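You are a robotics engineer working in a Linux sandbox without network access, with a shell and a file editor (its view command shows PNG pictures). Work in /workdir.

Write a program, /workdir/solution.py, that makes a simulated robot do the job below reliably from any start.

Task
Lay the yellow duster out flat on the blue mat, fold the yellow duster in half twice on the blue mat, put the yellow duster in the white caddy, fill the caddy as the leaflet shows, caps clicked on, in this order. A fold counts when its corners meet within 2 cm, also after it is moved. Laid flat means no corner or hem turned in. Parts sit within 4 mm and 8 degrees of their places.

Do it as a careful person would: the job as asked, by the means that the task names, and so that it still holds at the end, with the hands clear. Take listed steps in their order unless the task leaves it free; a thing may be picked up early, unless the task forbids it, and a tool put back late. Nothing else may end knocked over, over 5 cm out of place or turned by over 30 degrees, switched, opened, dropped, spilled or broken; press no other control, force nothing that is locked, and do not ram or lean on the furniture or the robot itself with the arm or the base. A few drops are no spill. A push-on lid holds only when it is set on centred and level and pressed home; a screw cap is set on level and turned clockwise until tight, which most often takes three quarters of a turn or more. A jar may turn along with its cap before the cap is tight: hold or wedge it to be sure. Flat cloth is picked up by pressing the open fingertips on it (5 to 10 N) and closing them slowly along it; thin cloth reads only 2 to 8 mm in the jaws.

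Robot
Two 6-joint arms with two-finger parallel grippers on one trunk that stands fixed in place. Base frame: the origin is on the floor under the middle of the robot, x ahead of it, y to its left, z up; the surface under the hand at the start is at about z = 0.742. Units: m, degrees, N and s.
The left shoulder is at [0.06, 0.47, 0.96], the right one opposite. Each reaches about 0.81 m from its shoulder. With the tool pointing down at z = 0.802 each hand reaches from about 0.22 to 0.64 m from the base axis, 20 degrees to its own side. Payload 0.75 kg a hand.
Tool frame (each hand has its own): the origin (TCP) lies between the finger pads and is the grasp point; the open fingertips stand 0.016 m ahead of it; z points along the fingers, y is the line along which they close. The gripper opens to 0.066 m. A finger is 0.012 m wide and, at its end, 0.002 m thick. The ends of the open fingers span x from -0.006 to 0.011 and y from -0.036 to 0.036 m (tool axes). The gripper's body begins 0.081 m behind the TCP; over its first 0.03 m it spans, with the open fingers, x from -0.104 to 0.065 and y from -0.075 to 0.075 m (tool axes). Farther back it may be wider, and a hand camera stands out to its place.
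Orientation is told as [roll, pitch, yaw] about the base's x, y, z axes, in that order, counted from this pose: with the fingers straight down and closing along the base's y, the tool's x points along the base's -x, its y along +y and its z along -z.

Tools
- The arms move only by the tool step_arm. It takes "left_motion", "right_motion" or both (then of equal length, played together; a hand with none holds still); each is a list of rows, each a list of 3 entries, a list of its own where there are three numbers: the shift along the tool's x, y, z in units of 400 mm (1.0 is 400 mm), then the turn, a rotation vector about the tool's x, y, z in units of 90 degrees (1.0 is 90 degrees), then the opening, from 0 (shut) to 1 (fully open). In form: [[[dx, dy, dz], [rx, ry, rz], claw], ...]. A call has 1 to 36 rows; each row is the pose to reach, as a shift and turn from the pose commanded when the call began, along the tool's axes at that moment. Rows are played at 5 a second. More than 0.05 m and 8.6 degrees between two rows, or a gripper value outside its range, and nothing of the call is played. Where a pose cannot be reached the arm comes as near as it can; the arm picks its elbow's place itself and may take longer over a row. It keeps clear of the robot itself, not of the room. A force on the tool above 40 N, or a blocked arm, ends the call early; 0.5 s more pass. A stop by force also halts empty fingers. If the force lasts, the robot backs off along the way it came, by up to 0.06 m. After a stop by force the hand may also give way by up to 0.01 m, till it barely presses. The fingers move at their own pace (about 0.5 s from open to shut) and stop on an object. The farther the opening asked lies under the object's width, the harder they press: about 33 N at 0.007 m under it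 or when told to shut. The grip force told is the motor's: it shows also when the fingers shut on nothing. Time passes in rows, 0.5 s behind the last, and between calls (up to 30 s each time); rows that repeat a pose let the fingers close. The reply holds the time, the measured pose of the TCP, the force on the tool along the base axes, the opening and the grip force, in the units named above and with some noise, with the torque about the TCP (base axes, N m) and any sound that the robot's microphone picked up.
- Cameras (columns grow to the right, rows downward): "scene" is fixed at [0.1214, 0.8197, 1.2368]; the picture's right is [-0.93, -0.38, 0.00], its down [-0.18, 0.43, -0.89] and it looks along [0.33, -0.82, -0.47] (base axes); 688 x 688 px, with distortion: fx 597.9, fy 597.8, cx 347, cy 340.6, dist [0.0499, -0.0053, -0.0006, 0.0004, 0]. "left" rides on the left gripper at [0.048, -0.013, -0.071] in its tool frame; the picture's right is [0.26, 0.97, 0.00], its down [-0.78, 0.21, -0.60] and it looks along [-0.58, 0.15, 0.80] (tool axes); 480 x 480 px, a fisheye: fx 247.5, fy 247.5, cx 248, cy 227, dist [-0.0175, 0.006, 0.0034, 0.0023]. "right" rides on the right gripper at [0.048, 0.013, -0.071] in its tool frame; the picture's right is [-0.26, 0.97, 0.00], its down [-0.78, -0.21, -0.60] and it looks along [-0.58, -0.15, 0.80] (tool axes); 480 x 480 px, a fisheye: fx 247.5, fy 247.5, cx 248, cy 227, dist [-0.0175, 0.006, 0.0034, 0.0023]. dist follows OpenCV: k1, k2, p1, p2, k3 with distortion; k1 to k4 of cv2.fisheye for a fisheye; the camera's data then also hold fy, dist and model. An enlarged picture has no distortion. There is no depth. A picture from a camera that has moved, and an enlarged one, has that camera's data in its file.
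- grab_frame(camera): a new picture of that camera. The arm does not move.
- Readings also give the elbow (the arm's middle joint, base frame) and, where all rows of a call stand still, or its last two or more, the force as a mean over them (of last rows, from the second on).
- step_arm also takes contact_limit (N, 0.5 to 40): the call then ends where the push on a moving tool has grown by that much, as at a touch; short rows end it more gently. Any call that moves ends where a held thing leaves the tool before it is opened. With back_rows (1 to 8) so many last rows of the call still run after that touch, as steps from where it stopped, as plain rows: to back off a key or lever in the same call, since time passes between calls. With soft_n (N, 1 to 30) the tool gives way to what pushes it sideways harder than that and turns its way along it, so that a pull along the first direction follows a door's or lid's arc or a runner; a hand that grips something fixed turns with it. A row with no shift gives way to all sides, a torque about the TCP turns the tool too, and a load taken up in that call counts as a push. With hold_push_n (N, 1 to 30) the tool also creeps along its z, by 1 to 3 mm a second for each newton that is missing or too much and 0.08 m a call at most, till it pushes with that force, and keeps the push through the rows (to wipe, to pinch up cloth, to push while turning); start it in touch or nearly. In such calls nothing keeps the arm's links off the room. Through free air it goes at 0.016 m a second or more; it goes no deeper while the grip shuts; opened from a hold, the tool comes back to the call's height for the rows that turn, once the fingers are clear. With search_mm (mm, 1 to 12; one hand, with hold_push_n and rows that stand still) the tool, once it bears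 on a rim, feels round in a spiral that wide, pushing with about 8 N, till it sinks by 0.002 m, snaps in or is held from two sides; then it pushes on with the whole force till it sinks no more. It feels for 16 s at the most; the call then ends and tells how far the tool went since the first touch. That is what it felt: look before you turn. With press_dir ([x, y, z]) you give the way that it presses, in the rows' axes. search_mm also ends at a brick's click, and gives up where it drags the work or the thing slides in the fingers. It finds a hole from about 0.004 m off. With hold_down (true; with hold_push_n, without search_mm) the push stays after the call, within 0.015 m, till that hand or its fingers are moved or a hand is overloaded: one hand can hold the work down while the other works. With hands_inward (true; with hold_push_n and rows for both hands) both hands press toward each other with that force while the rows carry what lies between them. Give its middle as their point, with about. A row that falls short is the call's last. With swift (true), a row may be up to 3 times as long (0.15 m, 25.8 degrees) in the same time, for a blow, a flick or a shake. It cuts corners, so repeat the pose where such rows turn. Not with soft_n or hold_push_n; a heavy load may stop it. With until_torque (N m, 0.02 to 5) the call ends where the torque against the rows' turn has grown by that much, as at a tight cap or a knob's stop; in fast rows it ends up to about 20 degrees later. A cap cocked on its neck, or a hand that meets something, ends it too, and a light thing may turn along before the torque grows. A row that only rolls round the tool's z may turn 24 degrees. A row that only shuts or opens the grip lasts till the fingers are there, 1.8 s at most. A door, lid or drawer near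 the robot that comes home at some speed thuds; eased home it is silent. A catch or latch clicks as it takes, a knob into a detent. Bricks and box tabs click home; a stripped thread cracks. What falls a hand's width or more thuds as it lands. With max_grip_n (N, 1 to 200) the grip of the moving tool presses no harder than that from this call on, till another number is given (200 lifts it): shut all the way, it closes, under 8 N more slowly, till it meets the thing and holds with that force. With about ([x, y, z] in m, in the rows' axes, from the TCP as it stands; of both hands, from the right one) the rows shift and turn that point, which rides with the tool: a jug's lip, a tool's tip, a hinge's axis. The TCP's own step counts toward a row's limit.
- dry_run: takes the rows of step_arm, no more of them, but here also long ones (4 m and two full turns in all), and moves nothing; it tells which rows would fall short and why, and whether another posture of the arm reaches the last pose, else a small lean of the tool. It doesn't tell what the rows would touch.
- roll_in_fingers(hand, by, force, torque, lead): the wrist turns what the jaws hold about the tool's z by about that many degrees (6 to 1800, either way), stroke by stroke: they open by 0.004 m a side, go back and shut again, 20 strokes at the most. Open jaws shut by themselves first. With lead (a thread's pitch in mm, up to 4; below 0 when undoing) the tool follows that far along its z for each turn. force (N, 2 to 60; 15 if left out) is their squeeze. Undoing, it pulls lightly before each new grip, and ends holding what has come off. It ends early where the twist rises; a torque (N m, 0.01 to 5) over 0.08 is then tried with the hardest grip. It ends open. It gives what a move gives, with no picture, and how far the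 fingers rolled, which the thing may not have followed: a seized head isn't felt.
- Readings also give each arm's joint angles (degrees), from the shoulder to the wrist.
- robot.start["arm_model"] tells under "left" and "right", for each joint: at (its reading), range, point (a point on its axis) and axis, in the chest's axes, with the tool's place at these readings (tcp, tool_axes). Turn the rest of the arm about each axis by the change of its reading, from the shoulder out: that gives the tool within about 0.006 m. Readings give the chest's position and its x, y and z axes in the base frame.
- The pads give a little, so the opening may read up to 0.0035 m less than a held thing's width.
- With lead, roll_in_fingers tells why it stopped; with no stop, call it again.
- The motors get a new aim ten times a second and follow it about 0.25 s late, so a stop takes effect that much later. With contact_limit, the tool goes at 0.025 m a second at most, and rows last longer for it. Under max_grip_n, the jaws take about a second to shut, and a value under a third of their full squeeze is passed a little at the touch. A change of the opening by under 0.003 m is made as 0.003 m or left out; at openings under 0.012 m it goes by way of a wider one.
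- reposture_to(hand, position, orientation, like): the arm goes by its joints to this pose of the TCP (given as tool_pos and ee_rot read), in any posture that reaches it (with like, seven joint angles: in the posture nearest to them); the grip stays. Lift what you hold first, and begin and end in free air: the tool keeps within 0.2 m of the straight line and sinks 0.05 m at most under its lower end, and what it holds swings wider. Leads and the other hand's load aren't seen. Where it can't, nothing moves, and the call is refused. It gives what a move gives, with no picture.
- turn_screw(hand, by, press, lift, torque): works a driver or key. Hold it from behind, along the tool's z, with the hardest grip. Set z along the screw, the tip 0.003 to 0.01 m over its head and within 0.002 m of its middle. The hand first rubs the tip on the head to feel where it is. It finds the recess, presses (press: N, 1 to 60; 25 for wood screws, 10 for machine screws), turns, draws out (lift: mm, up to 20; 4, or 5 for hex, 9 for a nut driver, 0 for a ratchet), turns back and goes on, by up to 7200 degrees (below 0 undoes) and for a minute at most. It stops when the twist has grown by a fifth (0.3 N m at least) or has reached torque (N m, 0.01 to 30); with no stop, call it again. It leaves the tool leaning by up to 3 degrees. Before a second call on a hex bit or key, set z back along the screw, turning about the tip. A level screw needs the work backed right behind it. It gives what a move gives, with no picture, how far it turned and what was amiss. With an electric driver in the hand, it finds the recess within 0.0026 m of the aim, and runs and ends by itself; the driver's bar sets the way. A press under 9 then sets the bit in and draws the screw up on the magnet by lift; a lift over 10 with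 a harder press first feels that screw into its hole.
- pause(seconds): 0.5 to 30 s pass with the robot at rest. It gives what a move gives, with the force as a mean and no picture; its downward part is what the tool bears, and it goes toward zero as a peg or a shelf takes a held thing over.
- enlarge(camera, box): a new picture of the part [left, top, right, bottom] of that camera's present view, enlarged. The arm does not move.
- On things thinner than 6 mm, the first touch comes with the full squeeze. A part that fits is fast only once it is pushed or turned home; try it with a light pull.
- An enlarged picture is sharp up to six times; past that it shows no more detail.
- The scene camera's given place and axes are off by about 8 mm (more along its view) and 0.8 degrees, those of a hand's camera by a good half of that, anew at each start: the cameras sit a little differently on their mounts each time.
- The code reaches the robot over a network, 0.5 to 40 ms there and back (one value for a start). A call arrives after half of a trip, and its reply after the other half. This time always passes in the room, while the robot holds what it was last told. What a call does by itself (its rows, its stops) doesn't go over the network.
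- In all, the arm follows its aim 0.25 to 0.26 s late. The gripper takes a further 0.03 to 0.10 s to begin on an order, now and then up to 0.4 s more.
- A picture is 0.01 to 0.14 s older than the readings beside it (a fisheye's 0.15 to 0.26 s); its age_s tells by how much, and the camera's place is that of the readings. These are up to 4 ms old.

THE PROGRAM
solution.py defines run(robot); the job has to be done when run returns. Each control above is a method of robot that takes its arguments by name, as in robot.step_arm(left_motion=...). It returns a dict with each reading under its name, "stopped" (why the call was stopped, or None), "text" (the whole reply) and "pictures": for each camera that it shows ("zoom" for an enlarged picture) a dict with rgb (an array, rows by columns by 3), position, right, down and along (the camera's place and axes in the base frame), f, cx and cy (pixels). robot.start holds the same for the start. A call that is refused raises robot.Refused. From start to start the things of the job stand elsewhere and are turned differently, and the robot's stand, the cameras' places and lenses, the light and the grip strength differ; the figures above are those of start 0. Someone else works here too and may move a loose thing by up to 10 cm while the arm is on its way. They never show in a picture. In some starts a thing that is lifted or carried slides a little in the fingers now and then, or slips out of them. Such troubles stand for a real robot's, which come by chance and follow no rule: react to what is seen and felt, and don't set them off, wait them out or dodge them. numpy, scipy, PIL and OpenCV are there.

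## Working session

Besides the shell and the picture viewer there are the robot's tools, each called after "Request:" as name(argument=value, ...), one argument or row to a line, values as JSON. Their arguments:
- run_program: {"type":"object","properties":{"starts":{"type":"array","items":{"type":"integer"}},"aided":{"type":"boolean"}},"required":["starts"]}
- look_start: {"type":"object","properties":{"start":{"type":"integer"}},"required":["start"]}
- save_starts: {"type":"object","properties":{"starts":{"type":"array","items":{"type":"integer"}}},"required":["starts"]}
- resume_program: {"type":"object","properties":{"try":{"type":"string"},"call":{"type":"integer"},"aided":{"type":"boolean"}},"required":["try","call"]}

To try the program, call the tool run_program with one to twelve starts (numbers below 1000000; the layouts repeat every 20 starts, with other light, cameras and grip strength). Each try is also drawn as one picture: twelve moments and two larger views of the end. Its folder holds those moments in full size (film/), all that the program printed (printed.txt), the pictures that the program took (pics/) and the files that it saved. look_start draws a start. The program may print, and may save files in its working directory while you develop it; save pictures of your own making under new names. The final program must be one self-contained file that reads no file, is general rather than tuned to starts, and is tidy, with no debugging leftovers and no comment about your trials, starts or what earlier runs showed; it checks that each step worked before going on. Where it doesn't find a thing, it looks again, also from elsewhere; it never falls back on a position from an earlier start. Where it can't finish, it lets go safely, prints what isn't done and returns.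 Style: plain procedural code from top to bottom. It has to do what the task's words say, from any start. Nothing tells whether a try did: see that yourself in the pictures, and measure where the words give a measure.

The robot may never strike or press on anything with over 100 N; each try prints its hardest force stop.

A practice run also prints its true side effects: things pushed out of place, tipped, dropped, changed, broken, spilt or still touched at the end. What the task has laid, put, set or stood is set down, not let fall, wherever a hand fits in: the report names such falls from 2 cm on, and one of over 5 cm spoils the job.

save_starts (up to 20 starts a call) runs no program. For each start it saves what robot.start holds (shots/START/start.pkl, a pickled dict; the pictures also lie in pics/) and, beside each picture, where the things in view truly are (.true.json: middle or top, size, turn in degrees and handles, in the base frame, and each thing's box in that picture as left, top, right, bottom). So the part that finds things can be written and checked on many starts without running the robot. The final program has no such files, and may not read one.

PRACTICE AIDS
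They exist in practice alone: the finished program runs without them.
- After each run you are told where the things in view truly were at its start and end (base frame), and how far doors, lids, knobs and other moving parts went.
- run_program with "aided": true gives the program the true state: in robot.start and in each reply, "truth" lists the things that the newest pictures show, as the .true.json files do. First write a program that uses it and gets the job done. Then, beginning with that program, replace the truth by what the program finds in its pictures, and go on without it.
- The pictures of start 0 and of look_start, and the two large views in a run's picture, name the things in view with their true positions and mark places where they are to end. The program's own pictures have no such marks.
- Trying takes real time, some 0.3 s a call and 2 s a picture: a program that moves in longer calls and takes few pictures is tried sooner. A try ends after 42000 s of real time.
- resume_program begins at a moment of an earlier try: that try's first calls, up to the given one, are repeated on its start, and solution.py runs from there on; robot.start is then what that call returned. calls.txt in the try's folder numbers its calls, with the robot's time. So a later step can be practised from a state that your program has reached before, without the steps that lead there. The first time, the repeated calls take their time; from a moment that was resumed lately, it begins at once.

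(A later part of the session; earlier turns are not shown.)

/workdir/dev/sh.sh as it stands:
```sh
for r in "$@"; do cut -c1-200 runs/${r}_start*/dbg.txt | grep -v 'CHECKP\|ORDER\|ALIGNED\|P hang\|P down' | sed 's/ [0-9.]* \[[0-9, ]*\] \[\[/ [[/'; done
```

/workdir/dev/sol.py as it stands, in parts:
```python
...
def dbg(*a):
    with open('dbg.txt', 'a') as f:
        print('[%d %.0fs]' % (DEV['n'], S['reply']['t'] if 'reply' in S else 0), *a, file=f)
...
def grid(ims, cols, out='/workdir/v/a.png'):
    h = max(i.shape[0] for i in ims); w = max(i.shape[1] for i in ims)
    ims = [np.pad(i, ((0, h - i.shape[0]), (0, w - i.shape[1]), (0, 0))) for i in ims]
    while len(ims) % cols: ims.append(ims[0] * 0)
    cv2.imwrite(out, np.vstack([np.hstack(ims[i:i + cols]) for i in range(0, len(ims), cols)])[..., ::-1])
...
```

```bash
cd /workdir; sed -n '/^def second_fold/,/^def pat_down/p' src/j_fold.py; sed -n '/^def top_corner/,$p' src/g_clothsee.py | head -10; grep -n '^def ' src/g_clothsee.py; cat dev/pk8.py
```

```text
def second_fold(cloth, hem):
    """Lift the strip by its middle and lay it down toward the caddy.

    At the open side a margin of the lower hem is laid bare: the fingertips pinch that, and the pads take the upper hem with it."""
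    far, outer, inner = by_nearness(cloth["corners"])[1], far_hand(), OTHER[far_hand()]
    inward = -loose_corner(cloth, "left")[1][0]
    hem, crease = edge_at(cloth, hem, inward), edge_at(cloth, (far["left"] + far["right"]) / 2 + [0, V['c_off']], -inward)

    def poses():
        ridge = angle_of(inward)
        found = pair_poses({inner: pinch_options(inner, hem + ((V['wish'] or 0.0045) + 0.005) * inward, ridge, V['n_open'], 20, ridge, tilts=range(V['lean'], 46, 3)),
                            outer: pinch_options(outer, crease - V['c_in'] * inward, ridge, V['c_open'], 20, ridge, tilts=[V['c_lean']])}, 0.04)
        return found and found[1]

    goals = poses()
    snap(cloth, goals, 'strip')  #DBG
    if not goals:
        return False
    travel({inner: raised(goals[inner], 0.05), outer: raised(slid(goals[outer], [0.01, SIDE[outer] * 0.17]), 0.13)}, hold=1)
    for attempt in range(4):
        hem, bare = margin_at(inner, hem, inward)
        dbg('hem', hem.round(4), crease.round(4), 'bare', round(bare * 1000))  #DBG
        goals, lack = poses() or goals, V['bare'] - bare
        if abs(lack) < 0.0021 or attempt == 3:
            break
        pushing = {inner: raised(slid(goals[inner], (bare + 0.0075) * inward), 2 * LAYER)}
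        approach(pushing)
        stroke(pushing, {inner: (lack + 0.0025 * np.sign(lack)) * inward})
        move({inner: [lifted_off(pushing, 0.02)[inner], raised(goals[inner], 0.05)]}, step=0.025, hold=1)
    beside = [raised(slid(goals[outer], [0.01, SIDE[outer] * 0.06]), 0.06), raised(goals[outer], 0.05)]
    if V['order'] == 'N':
        p, R, opening = goals[inner]
        heel, steep = p + R @ [HEEL, 0, TIP[2]], facing(yaw_of(R), V['steep'])
        first = heel - steep @ [HEEL, 0, TIP[2]], steep, opening
        move({inner: [raised(first, 0.03), raised(first, 0.011)]})
        first = press_on_margin(inner, first, inward, np.clip(bare / 2 + 0.0007, 0.004, 0.0055))
        nip({inner: first})
        peek(inner, 'nipped', 0.035)  #DBG
        heel = pose(inner)[0] + pose(inner)[1] @ [HEEL, 0, TIP[2]]
        goals[inner] = heel - R @ [HEEL, 0, TIP[2]], R, opening
        move({inner: raised(goals[inner], 0.002)[:2]})
        move({outer: beside + [raised(goals[outer], 0.02), raised(goals[outer], 0.011)]})
        press_down({outer: goals[outer]}, 7)
    else:
        move({outer: beside})
        approach(goals)
        press_down({outer: goals[outer]}, 7)
        goals[inner] = press_on_margin(inner, goals[inner], inward, V['wish'] or np.clip(bare / 2 + 0.0007, 0.004, 0.0055))
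        peek(inner, 'pressed', 0.035)  #DBG
        if V['order'] == 'P':
            nip({inner: goals[inner]})
            if V['deeper']:
                goals[inner] = pinch_deeper(inner, goals[inner], inward)
        else:
            nip(goals)
        peek(inner, 'nipped', 0.035)  #DBG
    if not take_up(goals):
        return False
    peek(inner, 'lifted', 0.059)  #DBG
    x = (grip_of("left")[0] + grip_of("right")[0])[0] / 2
    end = np.array([x, max(S["mat"][1] - MAT_HALF[1] + 0.035, -0.1) if outer == "right" else 0.0])
    reach = np.sqrt(0.72 ** 2 - (grip_of("right")[0][0] - S["shoulder"]["right"][0]) ** 2) + S["shoulder"]["right"][1]
    return fold_over(np.array([x, min(end[1] + 0.23, reach)]), end, 90 + SIDE[inner] * 90, -0.003, 0.137)


def pat_down(hover, hand, tip, outward, layers):
def top_corner(view, near, sides):
    """The corner of the uppermost layer, looked for about a point; sides are the two outward directions there."""
    corner = near[:2] - 0.02 * (sides[0] + sides[1])
    edges = [(corner, sides[1]), (corner, sides[0])]
    for i in (0, 1, 0, 1):
        found = edges_at(view, at_height(corner - 0.014 * sides[1 - i], near[2]), sides[i])
        if not found:
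            return None
        edges[i] = found[0]
        (p, a), (q, b) = edges
10:def cloth_mask(view):
16:def bare_mask(view):
22:def footprint(views, heights):
39:def outline_of(cells, spacing=0.002):
51:def cross(a, b):
55:def inner_angles(outline, span):
60:def outline_tips(outline):
73:def bulge(outline, a, b):
80:def edge_at(cloth, near, inward):
86:def survey_pose(hand, centre, height=1.13):
92:def box_round(centre, half, top=MAT_Z):
96:def quad_of(outline):
104:def sharpened(outline, index):
113:def describe_cloth(views, heights=(0.002, 0.012, 0.024)):
123:def survey(centre, half=0.25):
137:def find_cloth(near, half=0.25):
149:def cloth_light(view):
157:def edges_at(view, at, outward):
179:def top_corner(view, near, sides):
193:def outer_corners(view, near, sides):
210:def on_mat(points, margin=0.0):
214:def ground_at(xy):
import sys,glob,os,re
sys.path.insert(0,'/workdir/dev')
from sol import *
ims=[]
size=int(sys.argv[1]); cols=int(sys.argv[2])
for name in sys.argv[3:]:
    d=glob.glob('/workdir/runs/'+name)[0]
    for f in sorted(glob.glob(d+'/peek_*.png')): ims.append(cv2.resize(cv2.imread(f)[...,::-1],(size,size),interpolation=cv2.INTER_AREA))
grid(ims,cols)
```

```bash
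cd /workdir; diff <(sed -n '/^def sweep_axes/,/^def packet_meets/p' dev/src_044/j_fold.py) <(sed -n '/^def sweep_axes/,/^def packet_meets/p' src/j_fold.py) | cut -c1-200; diff <(sed -n '/^def sweep_axes/,/^def put_away/p' runs/042_start4800/solution.py) <(sed -n '/^def sweep_axes/,/^def put_away/p' src/j_fold.py) | cut -c1-220; grep -H 'P swept' runs/045_*/dbg.txt | cut -c1-150
python3 - <<'E'
import sys,glob,re
sys.path.insert(0,'/workdir/dev')
from sol import *
ims=[]
for d in sorted(glob.glob('/workdir/runs/045_*')):
    for l in open(d+'/dbg.txt'):
        m=re.match(r'\[(\d+) \d+s\] P swept w ([\d.]+)',l)
        if m:
            im=cv2.resize(cv2.imread(d+'/peek_%04d.png'%(int(m[1])+1))[...,::-1],(300,300),interpolation=cv2.INTER_AREA).copy()
            cv2.putText(im,d[-4:]+' '+m[2],(3,290),0,0.6,(255,255,255),2); ims.append(im)
grid(ims,5)
E
```

```text
13c13
<     """Pin all four layers with one fingertip, and with the other sweep their edge up against it. Tells whether they are held."""
---
>     """Pin all four layers with one fingertip, and with the other sweep their edge up against it. Tells whether cloth is held."""
33,34c33,34
< def put_away(cloth, depth):
<     """Take the folded duster up by its right side and draw it over the caddy's wall into the tray."""
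---
> def put_away(cloth, depth, thinnest):
>     """Take the folded duster up by its right side and draw it over the caddy's wall into the tray. Too thin a grip holds one layer only."""
40c40
<     if R is None or not sweep_up("right", edge, inward, R, depth):
---
>     if R is None or not sweep_up("right", edge, inward, R, depth) or width("right") < thinnest:
13c13
<     """Pin all four layers with one fingertip, and with the other sweep their edge up against it. Tells whether they are held."""
---
>     """Pin all four layers with one fingertip, and with the other sweep their edge up against it. Tells whether cloth is held."""
33c33
< def put_away(cloth, depth):
---
> def put_away(cloth, depth, thinnest):
runs/045_start5520/dbg.txt:[663 936s] P swept w 0.0027 f 21.8 F [-3.8, -5.6, 1.4] miss [1.5, -0.7, 1.4]
runs/045_start5520/dbg.txt:[675 951s] P swept w 0.0107 f 13.9 F [-4.6, -6.3, 1.9] miss [0.3, -0.8, 1.3]
runs/045_start5521/dbg.txt:[427 600s] P swept w 0.0041 f 16.7 F [-7.1, -10.0, 1.6] miss [-0.1, -0.7, 1.5]
runs/045_start5522/dbg.txt:[226 324s] P swept w 0.0023 f 16.1 F [-4.0, -8.6, 0.5] miss [1.7, -0.2, 0.8]
runs/045_start5522/dbg.txt:[237 340s] P swept w 0.0023 f 15.4 F [-3.7, -8.8, 1.6] miss [1.8, 1.4, 2.8]
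runs/045_start5522/dbg.txt:[564 834s] P swept w 0.0 f 7.0 F [1.9, 1.8, -0.3] miss [0.0, 0.0, 0.0]
runs/045_start5522/dbg.txt:[580 853s] P swept w 0.002 f 14.7 F [-4.0, -8.2, 1.7] miss [-0.1, -0.3, 0.3]
runs/045_start5529/dbg.txt:[224 309s] P swept w 0.004 f 16.2 F [-4.1, -4.8, 1.5] miss [1.8, -0.4, 2.2]
runs/045_start5529/dbg.txt:[595 869s] P swept w 0.0 f 9.8 F [-3.6, -5.2, 0.4] miss [0.6, 1.0, 1.5]
runs/045_start5529/dbg.txt:[606 884s] P swept w 0.0025 f 17.0 F [-1.3, -3.0, 0.5] miss [-2.3, 0.6, 0.8]
runs/045_start5532/dbg.txt:[326 474s] P swept w 0.0052 f 15.0 F [-5.4, -9.1, 0.2] miss [0.4, 0.7, 1.1]
runs/045_start5532/dbg.txt:[618 932s] P swept w 0.0019 f 18.0 F [-5.0, -9.7, 1.4] miss [0.8, 0.1, 1.1]
runs/045_start5532/dbg.txt:[629 947s] P swept w 0.0026 f 17.3 F [-5.6, -10.0, 1.7] miss [0.1, 1.4, 1.0]
runs/045_start5537/dbg.txt:[213 303s] P swept w 0.0018 f 16.4 F [-2.4, -3.5, 1.0] miss [0.3, 0.2, 0.2]
runs/045_start5537/dbg.txt:[224 319s] P swept w 0.0 f 21.2 F [1.9, 0.6, -0.5] miss [0.0, 0.0, 0.0]
runs/045_start5537/dbg.txt:[239 336s] P swept w 0.0 f 22.1 F [2.2, 1.7, 0.2] miss [0.0, 0.0, 0.0]
```

View /workdir/v/a.png

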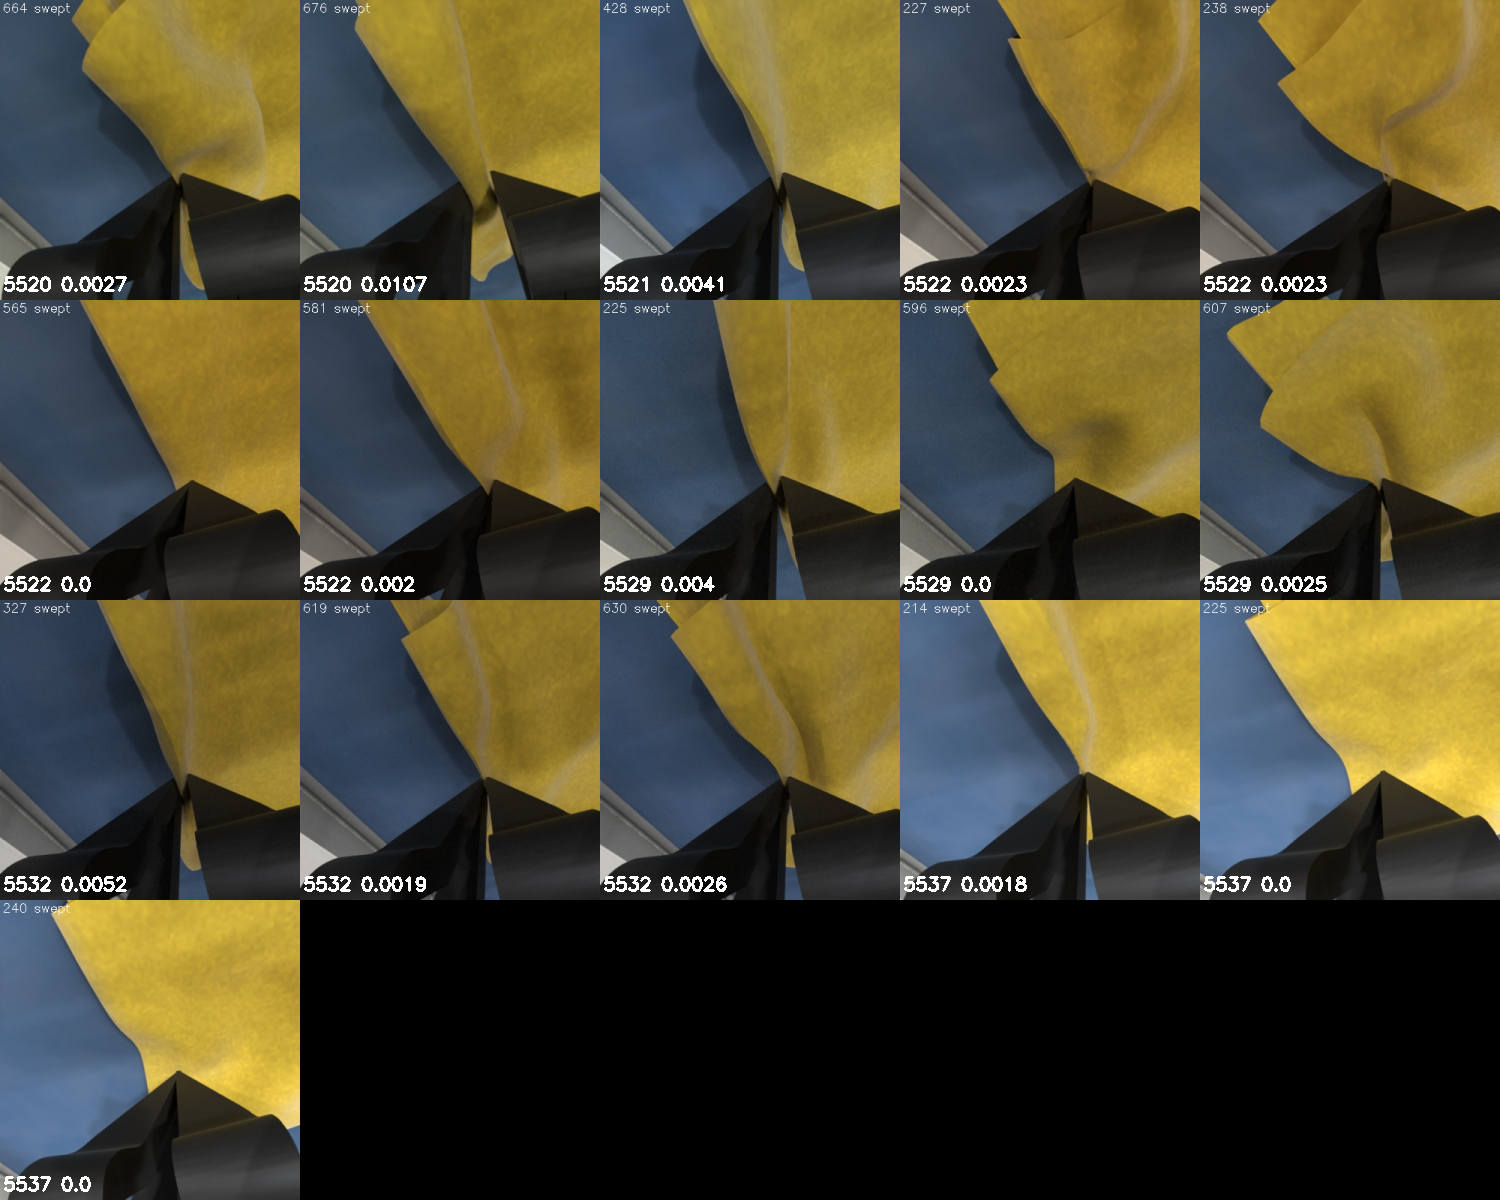

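```bash
cd /workdir; wc -l src/*.py; cat src/j_fold.py
```

```text
    31 src/a_head.py
   162 src/b_kin.py
   203 src/c_motion.py
   143 src/d_camera.py
   149 src/e_calib.py
   101 src/f_clear.py
   218 src/g_clothsee.py
   283 src/h_clothdo.py
   186 src/i_unfold.py
   414 src/j_fold.py
   278 src/k_partsee.py
   481 src/l_partdo.py
    33 src/m_main.py
  2682 total


# ---------------------------------------------------------------- folding the duster and putting it away

LAYING = ((0.06, 1.04), (0.36, 0.82), (0.6, 0.5), (0.82, 0.24), (1, 0))      # share of the way, and of the hanging length that is still aloft


def tipped(R, toward, by):
    """Tool axes swung so that the fingers point more toward a direction of the plan."""
    return rotvec(np.radians(by) * np.cross(at_height(toward, 0), UP)) @ R


def pointing(hand, xy, height, R, toward, wish):
    """A pose with the shut fingertips at xy, swung toward a direction as nearly by the wished angle, and sideways as little, as reach and room allow."""
    room, side = obstacles(), direction(angle_of(toward) + 90)
    swings = [(by, aside) for by in np.arange(-50, 51, 2.5) for aside in np.arange(-40, 41, 2.5)]
    for by, aside in sorted(swings, key=lambda swing: (swing[0] - wish) ** 2 + 2 * swing[1] ** 2):
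        goal = tips_at(xy, MAT_Z + height, tipped(tipped(R, side, aside), toward, by), 0.0)
        if reachable(hand, *goal[:2], 0.004):
            body = fine_balls(*goal[:2], 0.012)
            if gap(body, room) > 0.005 and (body[:, 2] - body[:, 3])[body[:, 3] > 0].min() > MAT_Z + 0.004:
                return goal
    dbg('unreached', hand, np.round(xy, 3), height)  #DBG
    return holding(hand, xy, height, yaw_of(R))


def far_hand():
    """The hand that takes the far side of the strip for the second fold."""
    return "right" if S["mat"][1] < 0.035 else "left"


def fold_over(start, end, heading, slack, length):
    """Lift the held line, so that the cloth falls in half, and lay it down along a way: gently at first, lest a hem turn under."""
    (left, _), (right, _) = grip_of("left"), grip_of("right")
    middle, back, half = (left + right) / 2, unit(start - end), (norm(left - right) - slack) / 2 * direction(heading)
    axes = {h: turn_z(wrap(heading - angle_of(left - right))) @ S["aim"][h][1] for h in HANDS}
    marks = [(middle, 0.1)] + [(xy, length + 0.022) for xy in (middle, (middle + start) / 2, start)]
    marks += [(start + t * (end - start), max(0.02, share * length)) for t, share in LAYING]
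    inner = min(HANDS, key=lambda h: SIDE[h] * half[0])
    for _ in range(4):
        ways = {h: [pointing(h, xy + SIDE[h] * half, height, axes[h], back, 5) for xy, height in marks] for h in HANDS}
        if way_gap(ways) > 0.032:
            break
        axes[inner] = tipped(axes[inner], -SIDE[inner] * half, 4)
    move({h: way[:4] for h, way in ways.items()}, step=0.03, hold=2)
    peek('left', 'hang', 0.14)  #DBG
    if not still_held():
        return False
    move({h: way[4:] for h, way in ways.items()}, step=0.025, hold=1)
    peek('left', 'down', 0.14)  #DBG
    let_go(HANDS)
    return True


def first_fold(cloth):
    """Lift the duster by the middles of its sides and lay it down away from the robot, the lower half a little longer."""
    near, far = by_nearness(cloth["corners"])
    middles = {h: far[h] + (near[h] - far[h]) * 9 / 16 for h in HANDS}
    across = unit(middles["left"] - middles["right"])
    middles = {h: edge_at(cloth, middles[h], -SIDE[h] * across) for h in HANDS}
    found = pair_poses({h: pinch_options(h, middles[h] - SIDE[h] * 0.013 * across, angle_of(across), 0.044, 20, -SIDE[h] * 90) for h in HANDS})
    snap(cloth, found and found[1], 'flat')  #DBG
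    if not found or not pinch(found[1]):
        return False
    end = np.array([max(S["mat"][0] - MAT_HALF[0] + 0.025, 0.305) + 0.155, S["mat"][1] + np.clip(SIDE[far_hand()] * 0.06 - S["mat"][1], -0.03, 0.04)])
    return fold_over(end - [0.22, 0], end, 90, -0.002, 0.157)


def loose_corner(cloth, side):
    """The near corner, on a side, of the rectangle round the folded duster, and the two outward directions there."""
    near, far = by_nearness(cloth["box"])
    return near[side], np.array([unit(near[side] - far[side]), unit(near[side] - near[OTHER[side]])])


def extent(cloth, within):
    """The duster's depth and width, so far from its left and near sides."""
    corner, sides = loose_corner(cloth, "left")
    inside = (corner - cloth["outline"]) @ sides.T
    return np.ptp(inside[inside[:, 1] < within, 0]), np.ptp(inside[inside[:, 0] < within, 1])


def read_corner(hand, corner, sides, layers):
    """Look at the loose corners from close by.

    Returns that of the uppermost layer or None, the corner of the angle that holds them all, and those that stand out under it."""
    for near in (corner, corner - 0.025 * sides[0]):
        view = look(hand, box_round(near - 0.016 * sides.sum(0), 0.055))
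        at = at_height(near, ground_at(near - 0.03 * sides.sum(0)) + layers * LAYER + 0.002)
        top = top_corner(view, at, sides)
        DEV['log'][-1]['view'].update(tag='ply%d' % layers, at=at, sides=sides, top=top, lower=[])  #DBG
        if top is not None:
            outer, rim = outer_corners(view, at - layers * LAYER / 2 * UP, sides)
            lower = [point for point in outer if norm(point - top) > 0.007]
            DEV['log'][-1]['view'].update(lower=lower + [rim])  #DBG
            dbg('read', hand[0], (top * 1000).round().tolist(), 'rim', ((rim - top) * 1000).round().tolist(), [((p - top) * 1000).round().tolist() for p in lower])  #DBG
            return top, rim, sorted(lower, key=lambda point: -point @ sides[0])
    return None, None, []


def go_over_corners(corners):
    """Take hands over loose corners, from where they see them and can stroke them. Returns their poses, or None."""
    inward = {hand: -unit(sides.sum(0)) for hand, (_, sides) in corners.items()}
    found = pair_poses({h: corner_options(h, corners[h][0], inward[h], 0.026, STROKING, 3, angle_of(inward[h]), [0.03 * inward[h]]) for h in corners})
    hovers = found and {hand: raised((*goal[:2], JAW), 0.06) for hand, goal in found[1].items()}
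    if hovers:
        travel({hand: hovers.get(hand, rest_pose(hand)) for hand in HANDS}, hold=1)
    return hovers


def stroke_from(hovers, spots, slides, layers):
    """Go down from where the hands hover, stroke the duster from spots on by so much, and go back."""
    goals = {}
    for hand, spot in spots.items():
        p, R, _ = hovers[hand]
        goals[hand] = tips_at(spot, (p + R @ TIP)[2] - 0.06 + layers * LAYER, R, STROKING)
    move({hand: [raised(goal, 0.04), raised(goal, 0.012)] for hand, goal in goals.items()}, step=0.025)
    stroke(goals, slides)
    move({hand: [goal, hovers[hand]] for hand, goal in lifted_off(goals, 0.03).items()}, step=0.025, hold=1)


def even_out(cloth):
    """Stroke the corners of the strip's upper layer onto those of the lower one. Returns the middle between them, or None."""
    corners = {hand: loose_corner(cloth, hand) for hand in HANDS}
    hovers, below, open_hands = go_over_corners(corners), {}, list(HANDS)
    for attempt in range(6 if hovers else 0):
        spots, slides = {}, {}
        for hand in list(open_hands):
            corner, sides = corners[hand]
            top, _, lower = read_corner(hand, corner, sides, 2)
            if attempt == 0 and lower:
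                below[hand] = lower[0]
            if top is not None and hand in below:
                slide = below[hand] + [0, -0.0065 + 0.0015 * SIDE[hand]] - top
                if norm(slide) < 0.0045 + 0.0007 * attempt:
                    open_hands.remove(hand)
                else:
                    spots[hand], slides[hand] = top - (0.016, 0.016, 0.026)[attempt % 3] * sides.sum(0), at_most(slide, 0.04)
        tcloth('even%d' % attempt)  #DBG
        if not open_hands:
            return (below["left"] + below["right"]) / 2
        if len(below) < 2 or attempt == 5:
            break
        if spots:
            stroke_from(hovers, spots, slides, 2)
    return None


def hem_at(view, near, inward, z):
    """Where the duster begins, at a height, on the line through a point."""
    line = near + np.arange(-0.03, 0.03, 0.0005)[:, None] * inward
    seen = sample(cloth_mask(view).astype(np.float32), project(view, np.c_[line, np.full(len(line), z)])[None])[0]
    return line[np.argmax(seen > 0.5)]


def margin_at(hand, near, inward):
    """Look at the hem about a point. Returns where the duster begins, and how far its lower layer lies bare there."""
    view = look(hand, box_round(near + 0.01 * inward, 0.045))
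    hem = hem_at(view, near, inward, MAT_Z + 0.001)
    edges = edges_at(view, at_height(hem + 0.005 * inward, MAT_Z + 0.004), -inward)
    DEV['log'][-1]['view'].update(tag='hem', at=at_height(hem, MAT_Z), sides=np.array([-inward, direction(angle_of(inward) + 90)]), top=edges[0][0] if edges else None, lower=[hem])  #DBG
    return hem, max(0.0, (edges[0][0] - hem) @ inward) if edges else 0.0


def press_on_margin(hand, goal, inward, wish):
    """Bring the heels of the leaning fingertips to bear so far inside the hem, by sight. Returns the pose that did it."""
    for attempt in range(3):
        press_down({hand: goal}, 7)
        p, R = pose(hand)
        heels = [p + R @ [HEEL, side * (goal[2] / 2 - 0.004), TIP[2]] for side in (-1, 1)]
        view = look(hand, box_round(heels[0] / 2 + heels[1] / 2, 0.035))
        lack = wish - np.mean([(heel[:2] - hem_at(view, heel[:2], inward, heel[2])) @ inward for heel in heels])
        DEV['log'][-1]['view'].update(tag='heel', heels=heels, hems=[hem_at(view, heel[:2], inward, heel[2]) for heel in heels])  #DBG
        dbg('heel', round((wish - lack) * 1000, 1), 'wish', round(wish * 1000, 1), 'z', round((heels[0][2] - MAT_Z) * 1000, 1))  #DBG
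        if -0.0018 < lack < 0.001 or attempt == 2:
            break
        goal = slid(goal, at_most(lack * inward, 0.006))
        move({hand: [lifted_off({hand: goal}, 0.012)[hand], raised(goal, 0.025), raised(goal, 0.011)]}, step=0.015)
    move(shifted([hand], {hand: V['bias'] * inward}))
    return goal


def pinch_deeper(hand, goal, inward):
    """Let go of the ridge that has been pinched up, come down over it farther in and take it again. Returns the pose that did it."""
    here = lifted_off({hand: goal}, 0.0)[hand]
    move({hand: raised(here, 0.002)[:2]}, step=0.01)
    set_jaws({hand: V['reopen']}, hold=1)
    goal = slid((*here[:2], V['reopen']), V['deeper'] * inward)
    back = -0.022 * here[1][:, 2] / -here[1][2, 2]
    move({hand: [(here[0] + back, here[1]), raised(goal, 0.024), raised(goal, V['up'])]}, step=0.012, hold=1)
    settle([hand], 0.0015, 2)
    peek(hand, 'again', 0.035)  #DBG
    nip({hand: goal})
    return goal


def second_fold(cloth, hem):
    """Lift the strip by its middle and lay it down toward the caddy.

    At the open side a margin of the lower hem is laid bare: the fingertips pinch that, and the pads take the upper hem with it."""
    far, outer, inner = by_nearness(cloth["corners"])[1], far_hand(), OTHER[far_hand()]
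    inward = -loose_corner(cloth, "left")[1][0]
    hem, crease = edge_at(cloth, hem, inward), edge_at(cloth, (far["left"] + far["right"]) / 2 + [0, V['c_off']], -inward)

    def poses():
        ridge = angle_of(inward)
        found = pair_poses({inner: pinch_options(inner, hem + ((V['wish'] or 0.0045) + 0.005) * inward, ridge, V['n_open'], 20, ridge, tilts=range(V['lean'], 46, 3)),
                            outer: pinch_options(outer, crease - V['c_in'] * inward, ridge, V['c_open'], 20, ridge, tilts=[V['c_lean']])}, 0.04)
        return found and found[1]

    goals = poses()
    snap(cloth, goals, 'strip')  #DBG
    if not goals:
        return False
    travel({inner: raised(goals[inner], 0.05), outer: raised(slid(goals[outer], [0.01, SIDE[outer] * 0.17]), 0.13)}, hold=1)
    for attempt in range(4):
        hem, bare = margin_at(inner, hem, inward)
        dbg('hem', hem.round(4), crease.round(4), 'bare', round(bare * 1000))  #DBG
        goals, lack = poses() or goals, V['bare'] - bare
        if abs(lack) < 0.0021 or attempt == 3:
            break
        pushing = {inner: raised(slid(goals[inner], (bare + 0.0075) * inward), 2 * LAYER)}
        approach(pushing)
        stroke(pushing, {inner: (lack + 0.0025 * np.sign(lack)) * inward})
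        move({inner: [lifted_off(pushing, 0.02)[inner], raised(goals[inner], 0.05)]}, step=0.025, hold=1)
    beside = [raised(slid(goals[outer], [0.01, SIDE[outer] * 0.06]), 0.06), raised(goals[outer], 0.05)]
    if V['order'] == 'N':
        p, R, opening = goals[inner]
        heel, steep = p + R @ [HEEL, 0, TIP[2]], facing(yaw_of(R), V['steep'])
        first = heel - steep @ [HEEL, 0, TIP[2]], steep, opening
        move({inner: [raised(first, 0.03), raised(first, 0.011)]})
        first = press_on_margin(inner, first, inward, np.clip(bare / 2 + 0.0007, 0.004, 0.0055))
        nip({inner: first})
        peek(inner, 'nipped', 0.035)  #DBG
        heel = pose(inner)[0] + pose(inner)[1] @ [HEEL, 0, TIP[2]]
        goals[inner] = heel - R @ [HEEL, 0, TIP[2]], R, opening
        move({inner: raised(goals[inner], 0.002)[:2]})
        move({outer: beside + [raised(goals[outer], 0.02), raised(goals[outer], 0.011)]})
        press_down({outer: goals[outer]}, 7)
    else:
        move({outer: beside})
        approach(goals)
        press_down({outer: goals[outer]}, 7)
        goals[inner] = press_on_margin(inner, goals[inner], inward, V['wish'] or np.clip(bare / 2 + 0.0007, 0.004, 0.0055))
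        peek(inner, 'pressed', 0.035)  #DBG
        if V['order'] == 'P':
            nip({inner: goals[inner]})
            if V['deeper']:
                goals[inner] = pinch_deeper(inner, goals[inner], inward)
        else:
            nip(goals)
        peek(inner, 'nipped', 0.035)  #DBG
    if not take_up(goals):
        return False
    peek(inner, 'lifted', 0.059)  #DBG
    x = (grip_of("left")[0] + grip_of("right")[0])[0] / 2
    end = np.array([x, max(S["mat"][1] - MAT_HALF[1] + 0.035, -0.1) if outer == "right" else 0.0])
    reach = np.sqrt(0.72 ** 2 - (grip_of("right")[0][0] - S["shoulder"]["right"][0]) ** 2) + S["shoulder"]["right"][1]
    return fold_over(np.array([x, min(end[1] + 0.23, reach)]), end, 90 + SIDE[inner] * 90, -0.003, 0.137)


def pat_down(hover, hand, tip, outward, layers):
    """Come down aslant on the tip of a corner, so that it lies flat if it stood up, and go back."""
    goal = tips_at(tip - 0.005 * outward, ground_at(tip) + layers * LAYER + 0.001, hover[1], STROKING)
    move({hand: [raised(slid(goal, -0.024 * outward), 0.04), raised(slid(goal, -0.02 * outward), 0.018), raised(slid(goal, -0.002 * outward), 0.005)]}, step=0.02)
    move({hand: pressed(hand, goal, 4)}, step=0.008, hold=1)
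    move({hand: [lifted_off({hand: goal}, 0.03)[hand], hover]}, step=0.025, hold=1)


def square_up(cloth):
    """Pat the uppermost of the four corners down, and stroke it toward the others if it lies off them. Tells whether they then meet."""
    corner, sides = loose_corner(cloth, "left")
    hovers, patted = go_over_corners({"left": (corner, sides)}), False
    for attempt in range(7 if hovers else 0):
        top, rim, _ = read_corner("left", corner, sides, 4)
        tcloth('sq%d' % attempt)  #DBG
        if top is None or norm(rim - top) > 0.035:
            return False
        slide = rim - [0.004, 0.001] @ sides - top
        if attempt and norm(slide) > 0.007 + 0.0005 * attempt:
            stroke_from(hovers, {"left": top - 0.016 * sides.sum(0)}, {"left": slide}, 4)
            patted = False
        elif patted:
            return True
        else:
            pat_down(hovers["left"], "left", top, unit(sides.sum(0)), 4)
            patted = True
    return False


def sweep_axes(hand, points, inward):
    """The most upright tool axes, closing along inward, that reach all the points; or None."""
    for skew in (0, 7.5, 15, 22.5):
        heading = bearing(hand, points[0]) + wrap(angle_of(inward) + 90 - bearing(hand, points[0]), 180)
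        heading += skew * np.sign(wrap(bearing(hand, points[0]) - heading))
        tilt = least_tilt(hand, points, heading, 45, 0.006, 7.5) or least_tilt(hand, points, heading, 45, 0.006)
        if tilt is not None:
            return facing(heading, tilt)
    return None


def sweep_up(hand, edge, inward, R, depth):
    """Pin all four layers with one fingertip, and with the other sweep their edge up against it. Tells whether cloth is held."""
    pin, thick = edge + depth * inward, 4 * LAYER
    along = R[:2, 1] * np.sign(R[:2, 1] @ inward)

    def bearing_pose(opening):
        roll = np.degrees(np.arcsin(thick / max(opening, 3.5 * thick)))
        height = ground_at(edge) + 0.0055 * np.sqrt(1 - R[2, 2] ** 2) - 0.001 + min(thick, opening / 3.5) / 2
        return tips_at(pin - along * max(opening, 0.006) / 2, height, tipped(R, along, roll), opening)

    first = bearing_pose(depth + 0.008)
    approach({hand: first})
    if not press_down({hand: first}, 8):
        return False
    follow({hand: [pressed(hand, bearing_pose(opening), 8) for opening in np.linspace(first[2], 0.006, 7)[1:]]}, max_grip_n=CLOTH_GRIP)
    set_jaws({hand: 0.0}, hold=1, max_grip_n=CLOTH_GRIP)
    move({hand: tips_at(pin + 0.004 * inward, MAT_Z + 0.03, R, 0.0)}, step=0.015, hold=1)
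    peek(hand, 'swept')  #DBG
    return has_cloth(hand)


def put_away(cloth, depth, thinnest):
    """Take the folded duster up by its right side and draw it over the caddy's wall into the tray. Too thin a grip holds one layer only."""
    near, far = by_nearness(cloth["box"])
    centre, inward = cloth["box"].mean(0), unit(near["left"] - near["right"])
    edge = edge_at(cloth, centre, inward)
    pin, R = edge + depth * inward, sweep_axes("right", [at_height(edge + 0.01 * inward, MAT_Z + z) for z in (0.01, 0.05)], inward)
    snap(cloth, [edge], 'packet')  #DBG
    if R is None or not sweep_up("right", edge, inward, R, depth) or width("right") < thinnest:
        let_go(["right"])
        return False
    back = direction(S["caddy"][2] + 90)
    R, last = turn_z(wrap(angle_of(back) - angle_of(inward))) @ R, S["caddy"][:2] + ((pin - centre) @ inward - 0.004) * back
    marks = [(pin - 0.04 * inward, 0.05), (last + 0.17 * back, 0.07), (last + 0.07 * back, 0.07), (last + 0.012 * back, 0.045), (last, 0.02)]
    way = [pointing("right", xy, height, R, back, 0) for xy, height in marks if (pin - xy) @ back > 0.03]
    move({"right": way}, step=0.02)
    peek('right', 'in', 0.14)  #DBG
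    held = has_cloth("right")
    let_go(["right"], 0.03)
    return held


def packet_meets(cloth):
    """Look at the loose corners in the tray from outside them. Tells whether they still meet."""
    corner, sides = loose_corner(cloth, "left")
    for heading in (-45, -30, -15, 0):
        goal = tips_at(corner - 0.012 * sides.sum(0), FLOOR_Z + 0.085, facing(heading), JAW)
        if reachable("right", *goal[:2]):
            break
    travel({"right": goal, "left": rest_pose("left")}, hold=1)
    top, rim, _ = read_corner("right", corner, sides, 4)
    return top is not None and norm(rim - top) < 0.014


def measures(cloth, least, most, within=1.0):
    """Tells whether the duster's depth and width lie between two pairs of values. A layer that is off, seen or not, changes them."""
    dbg('SIZE', [round(x * 1000) for x in extent(cloth, within)], round(cloth['share'], 3))  #DBG
    return np.all(np.less(least, extent(cloth, within)) & np.less(extent(cloth, within), most))


def is_packet(cloth, deepest):
    return cloth["share"] < 0.3 and measures(cloth, (0.154, 0.154), (deepest, 0.173), 0.06)


def fold_twice(cloth):
    """Fold the flat duster in half, and in half again. Returns what is then seen of it, and whether its corners meet."""
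    mark('FLAT', cloth)  #DBG
    folded, cloth = first_fold(cloth), find_cloth(work_centre())
    mark('FOLD1', cloth)  #DBG
    if not folded or not measures(cloth, (0.169, 0.3), (0.205, 0.34)):
        return cloth, False
    hem, cloth = even_out(cloth), find_cloth(work_centre())
    mark('ALIGNED', cloth)  #DBG
    for _ in range(2):
        if hem is None or not measures(cloth, (0.156, 0.3), (0.169, 0.335)):
            return cloth, False
        folded, cloth = second_fold(cloth, hem), find_cloth(work_centre())
        mark('FOLD2', cloth)  #DBG
        if folded:
            break
    if not folded or not is_packet(cloth, 0.176):
        return cloth, False
    square, cloth = square_up(cloth), find_cloth(cloth["centre"])
    mark('EVEN2', cloth)  #DBG
    return cloth, square and is_packet(cloth, 0.1725)


def into_tray(cloth):
    """Put the folded duster in the caddy. Returns what is then seen of it, and whether it lies in the tray with its corners together."""
    find_caddy()
    for depth, thinnest in ((0.018, 0.003), (0.03, 0.0), (0.024, 0.0)):
        carried = put_away(cloth, depth, thinnest)
        cloth = find_cloth(S["caddy"][:2] if carried else cloth["centre"], 0.2)
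        mark('TRAY' if carried else 'NOPUT', cloth)  #DBG
        if not is_packet(cloth, 0.1695 if carried else 0.176):
            break
        reach = np.abs((cloth["outline"] - S["caddy"][:2]) @ turn_z(S["caddy"][2])[:2, :2]).max()
        dbg('reach', round(reach * 1000))  #DBG
        if reach < TRAY_HALF + 0.004:
            return cloth, packet_meets(cloth)
        if not on_mat(cloth["corners"]):
            break
    return cloth, False


def stow_duster(cloth):
    """Lay the duster out, fold it and put it in the caddy. Where a check fails, open it out again and begin anew."""
    toward, done = unit([1, -0.35]), False
    while not done:
        cloth, done = fold_twice(lay_flat(cloth, toward))
        if done:
            cloth, done = into_tray(cloth)
        toward = direction(135 if cloth["share"] < 0.4 else 180)
        dbg('VERDICT', done)  #DBG
```

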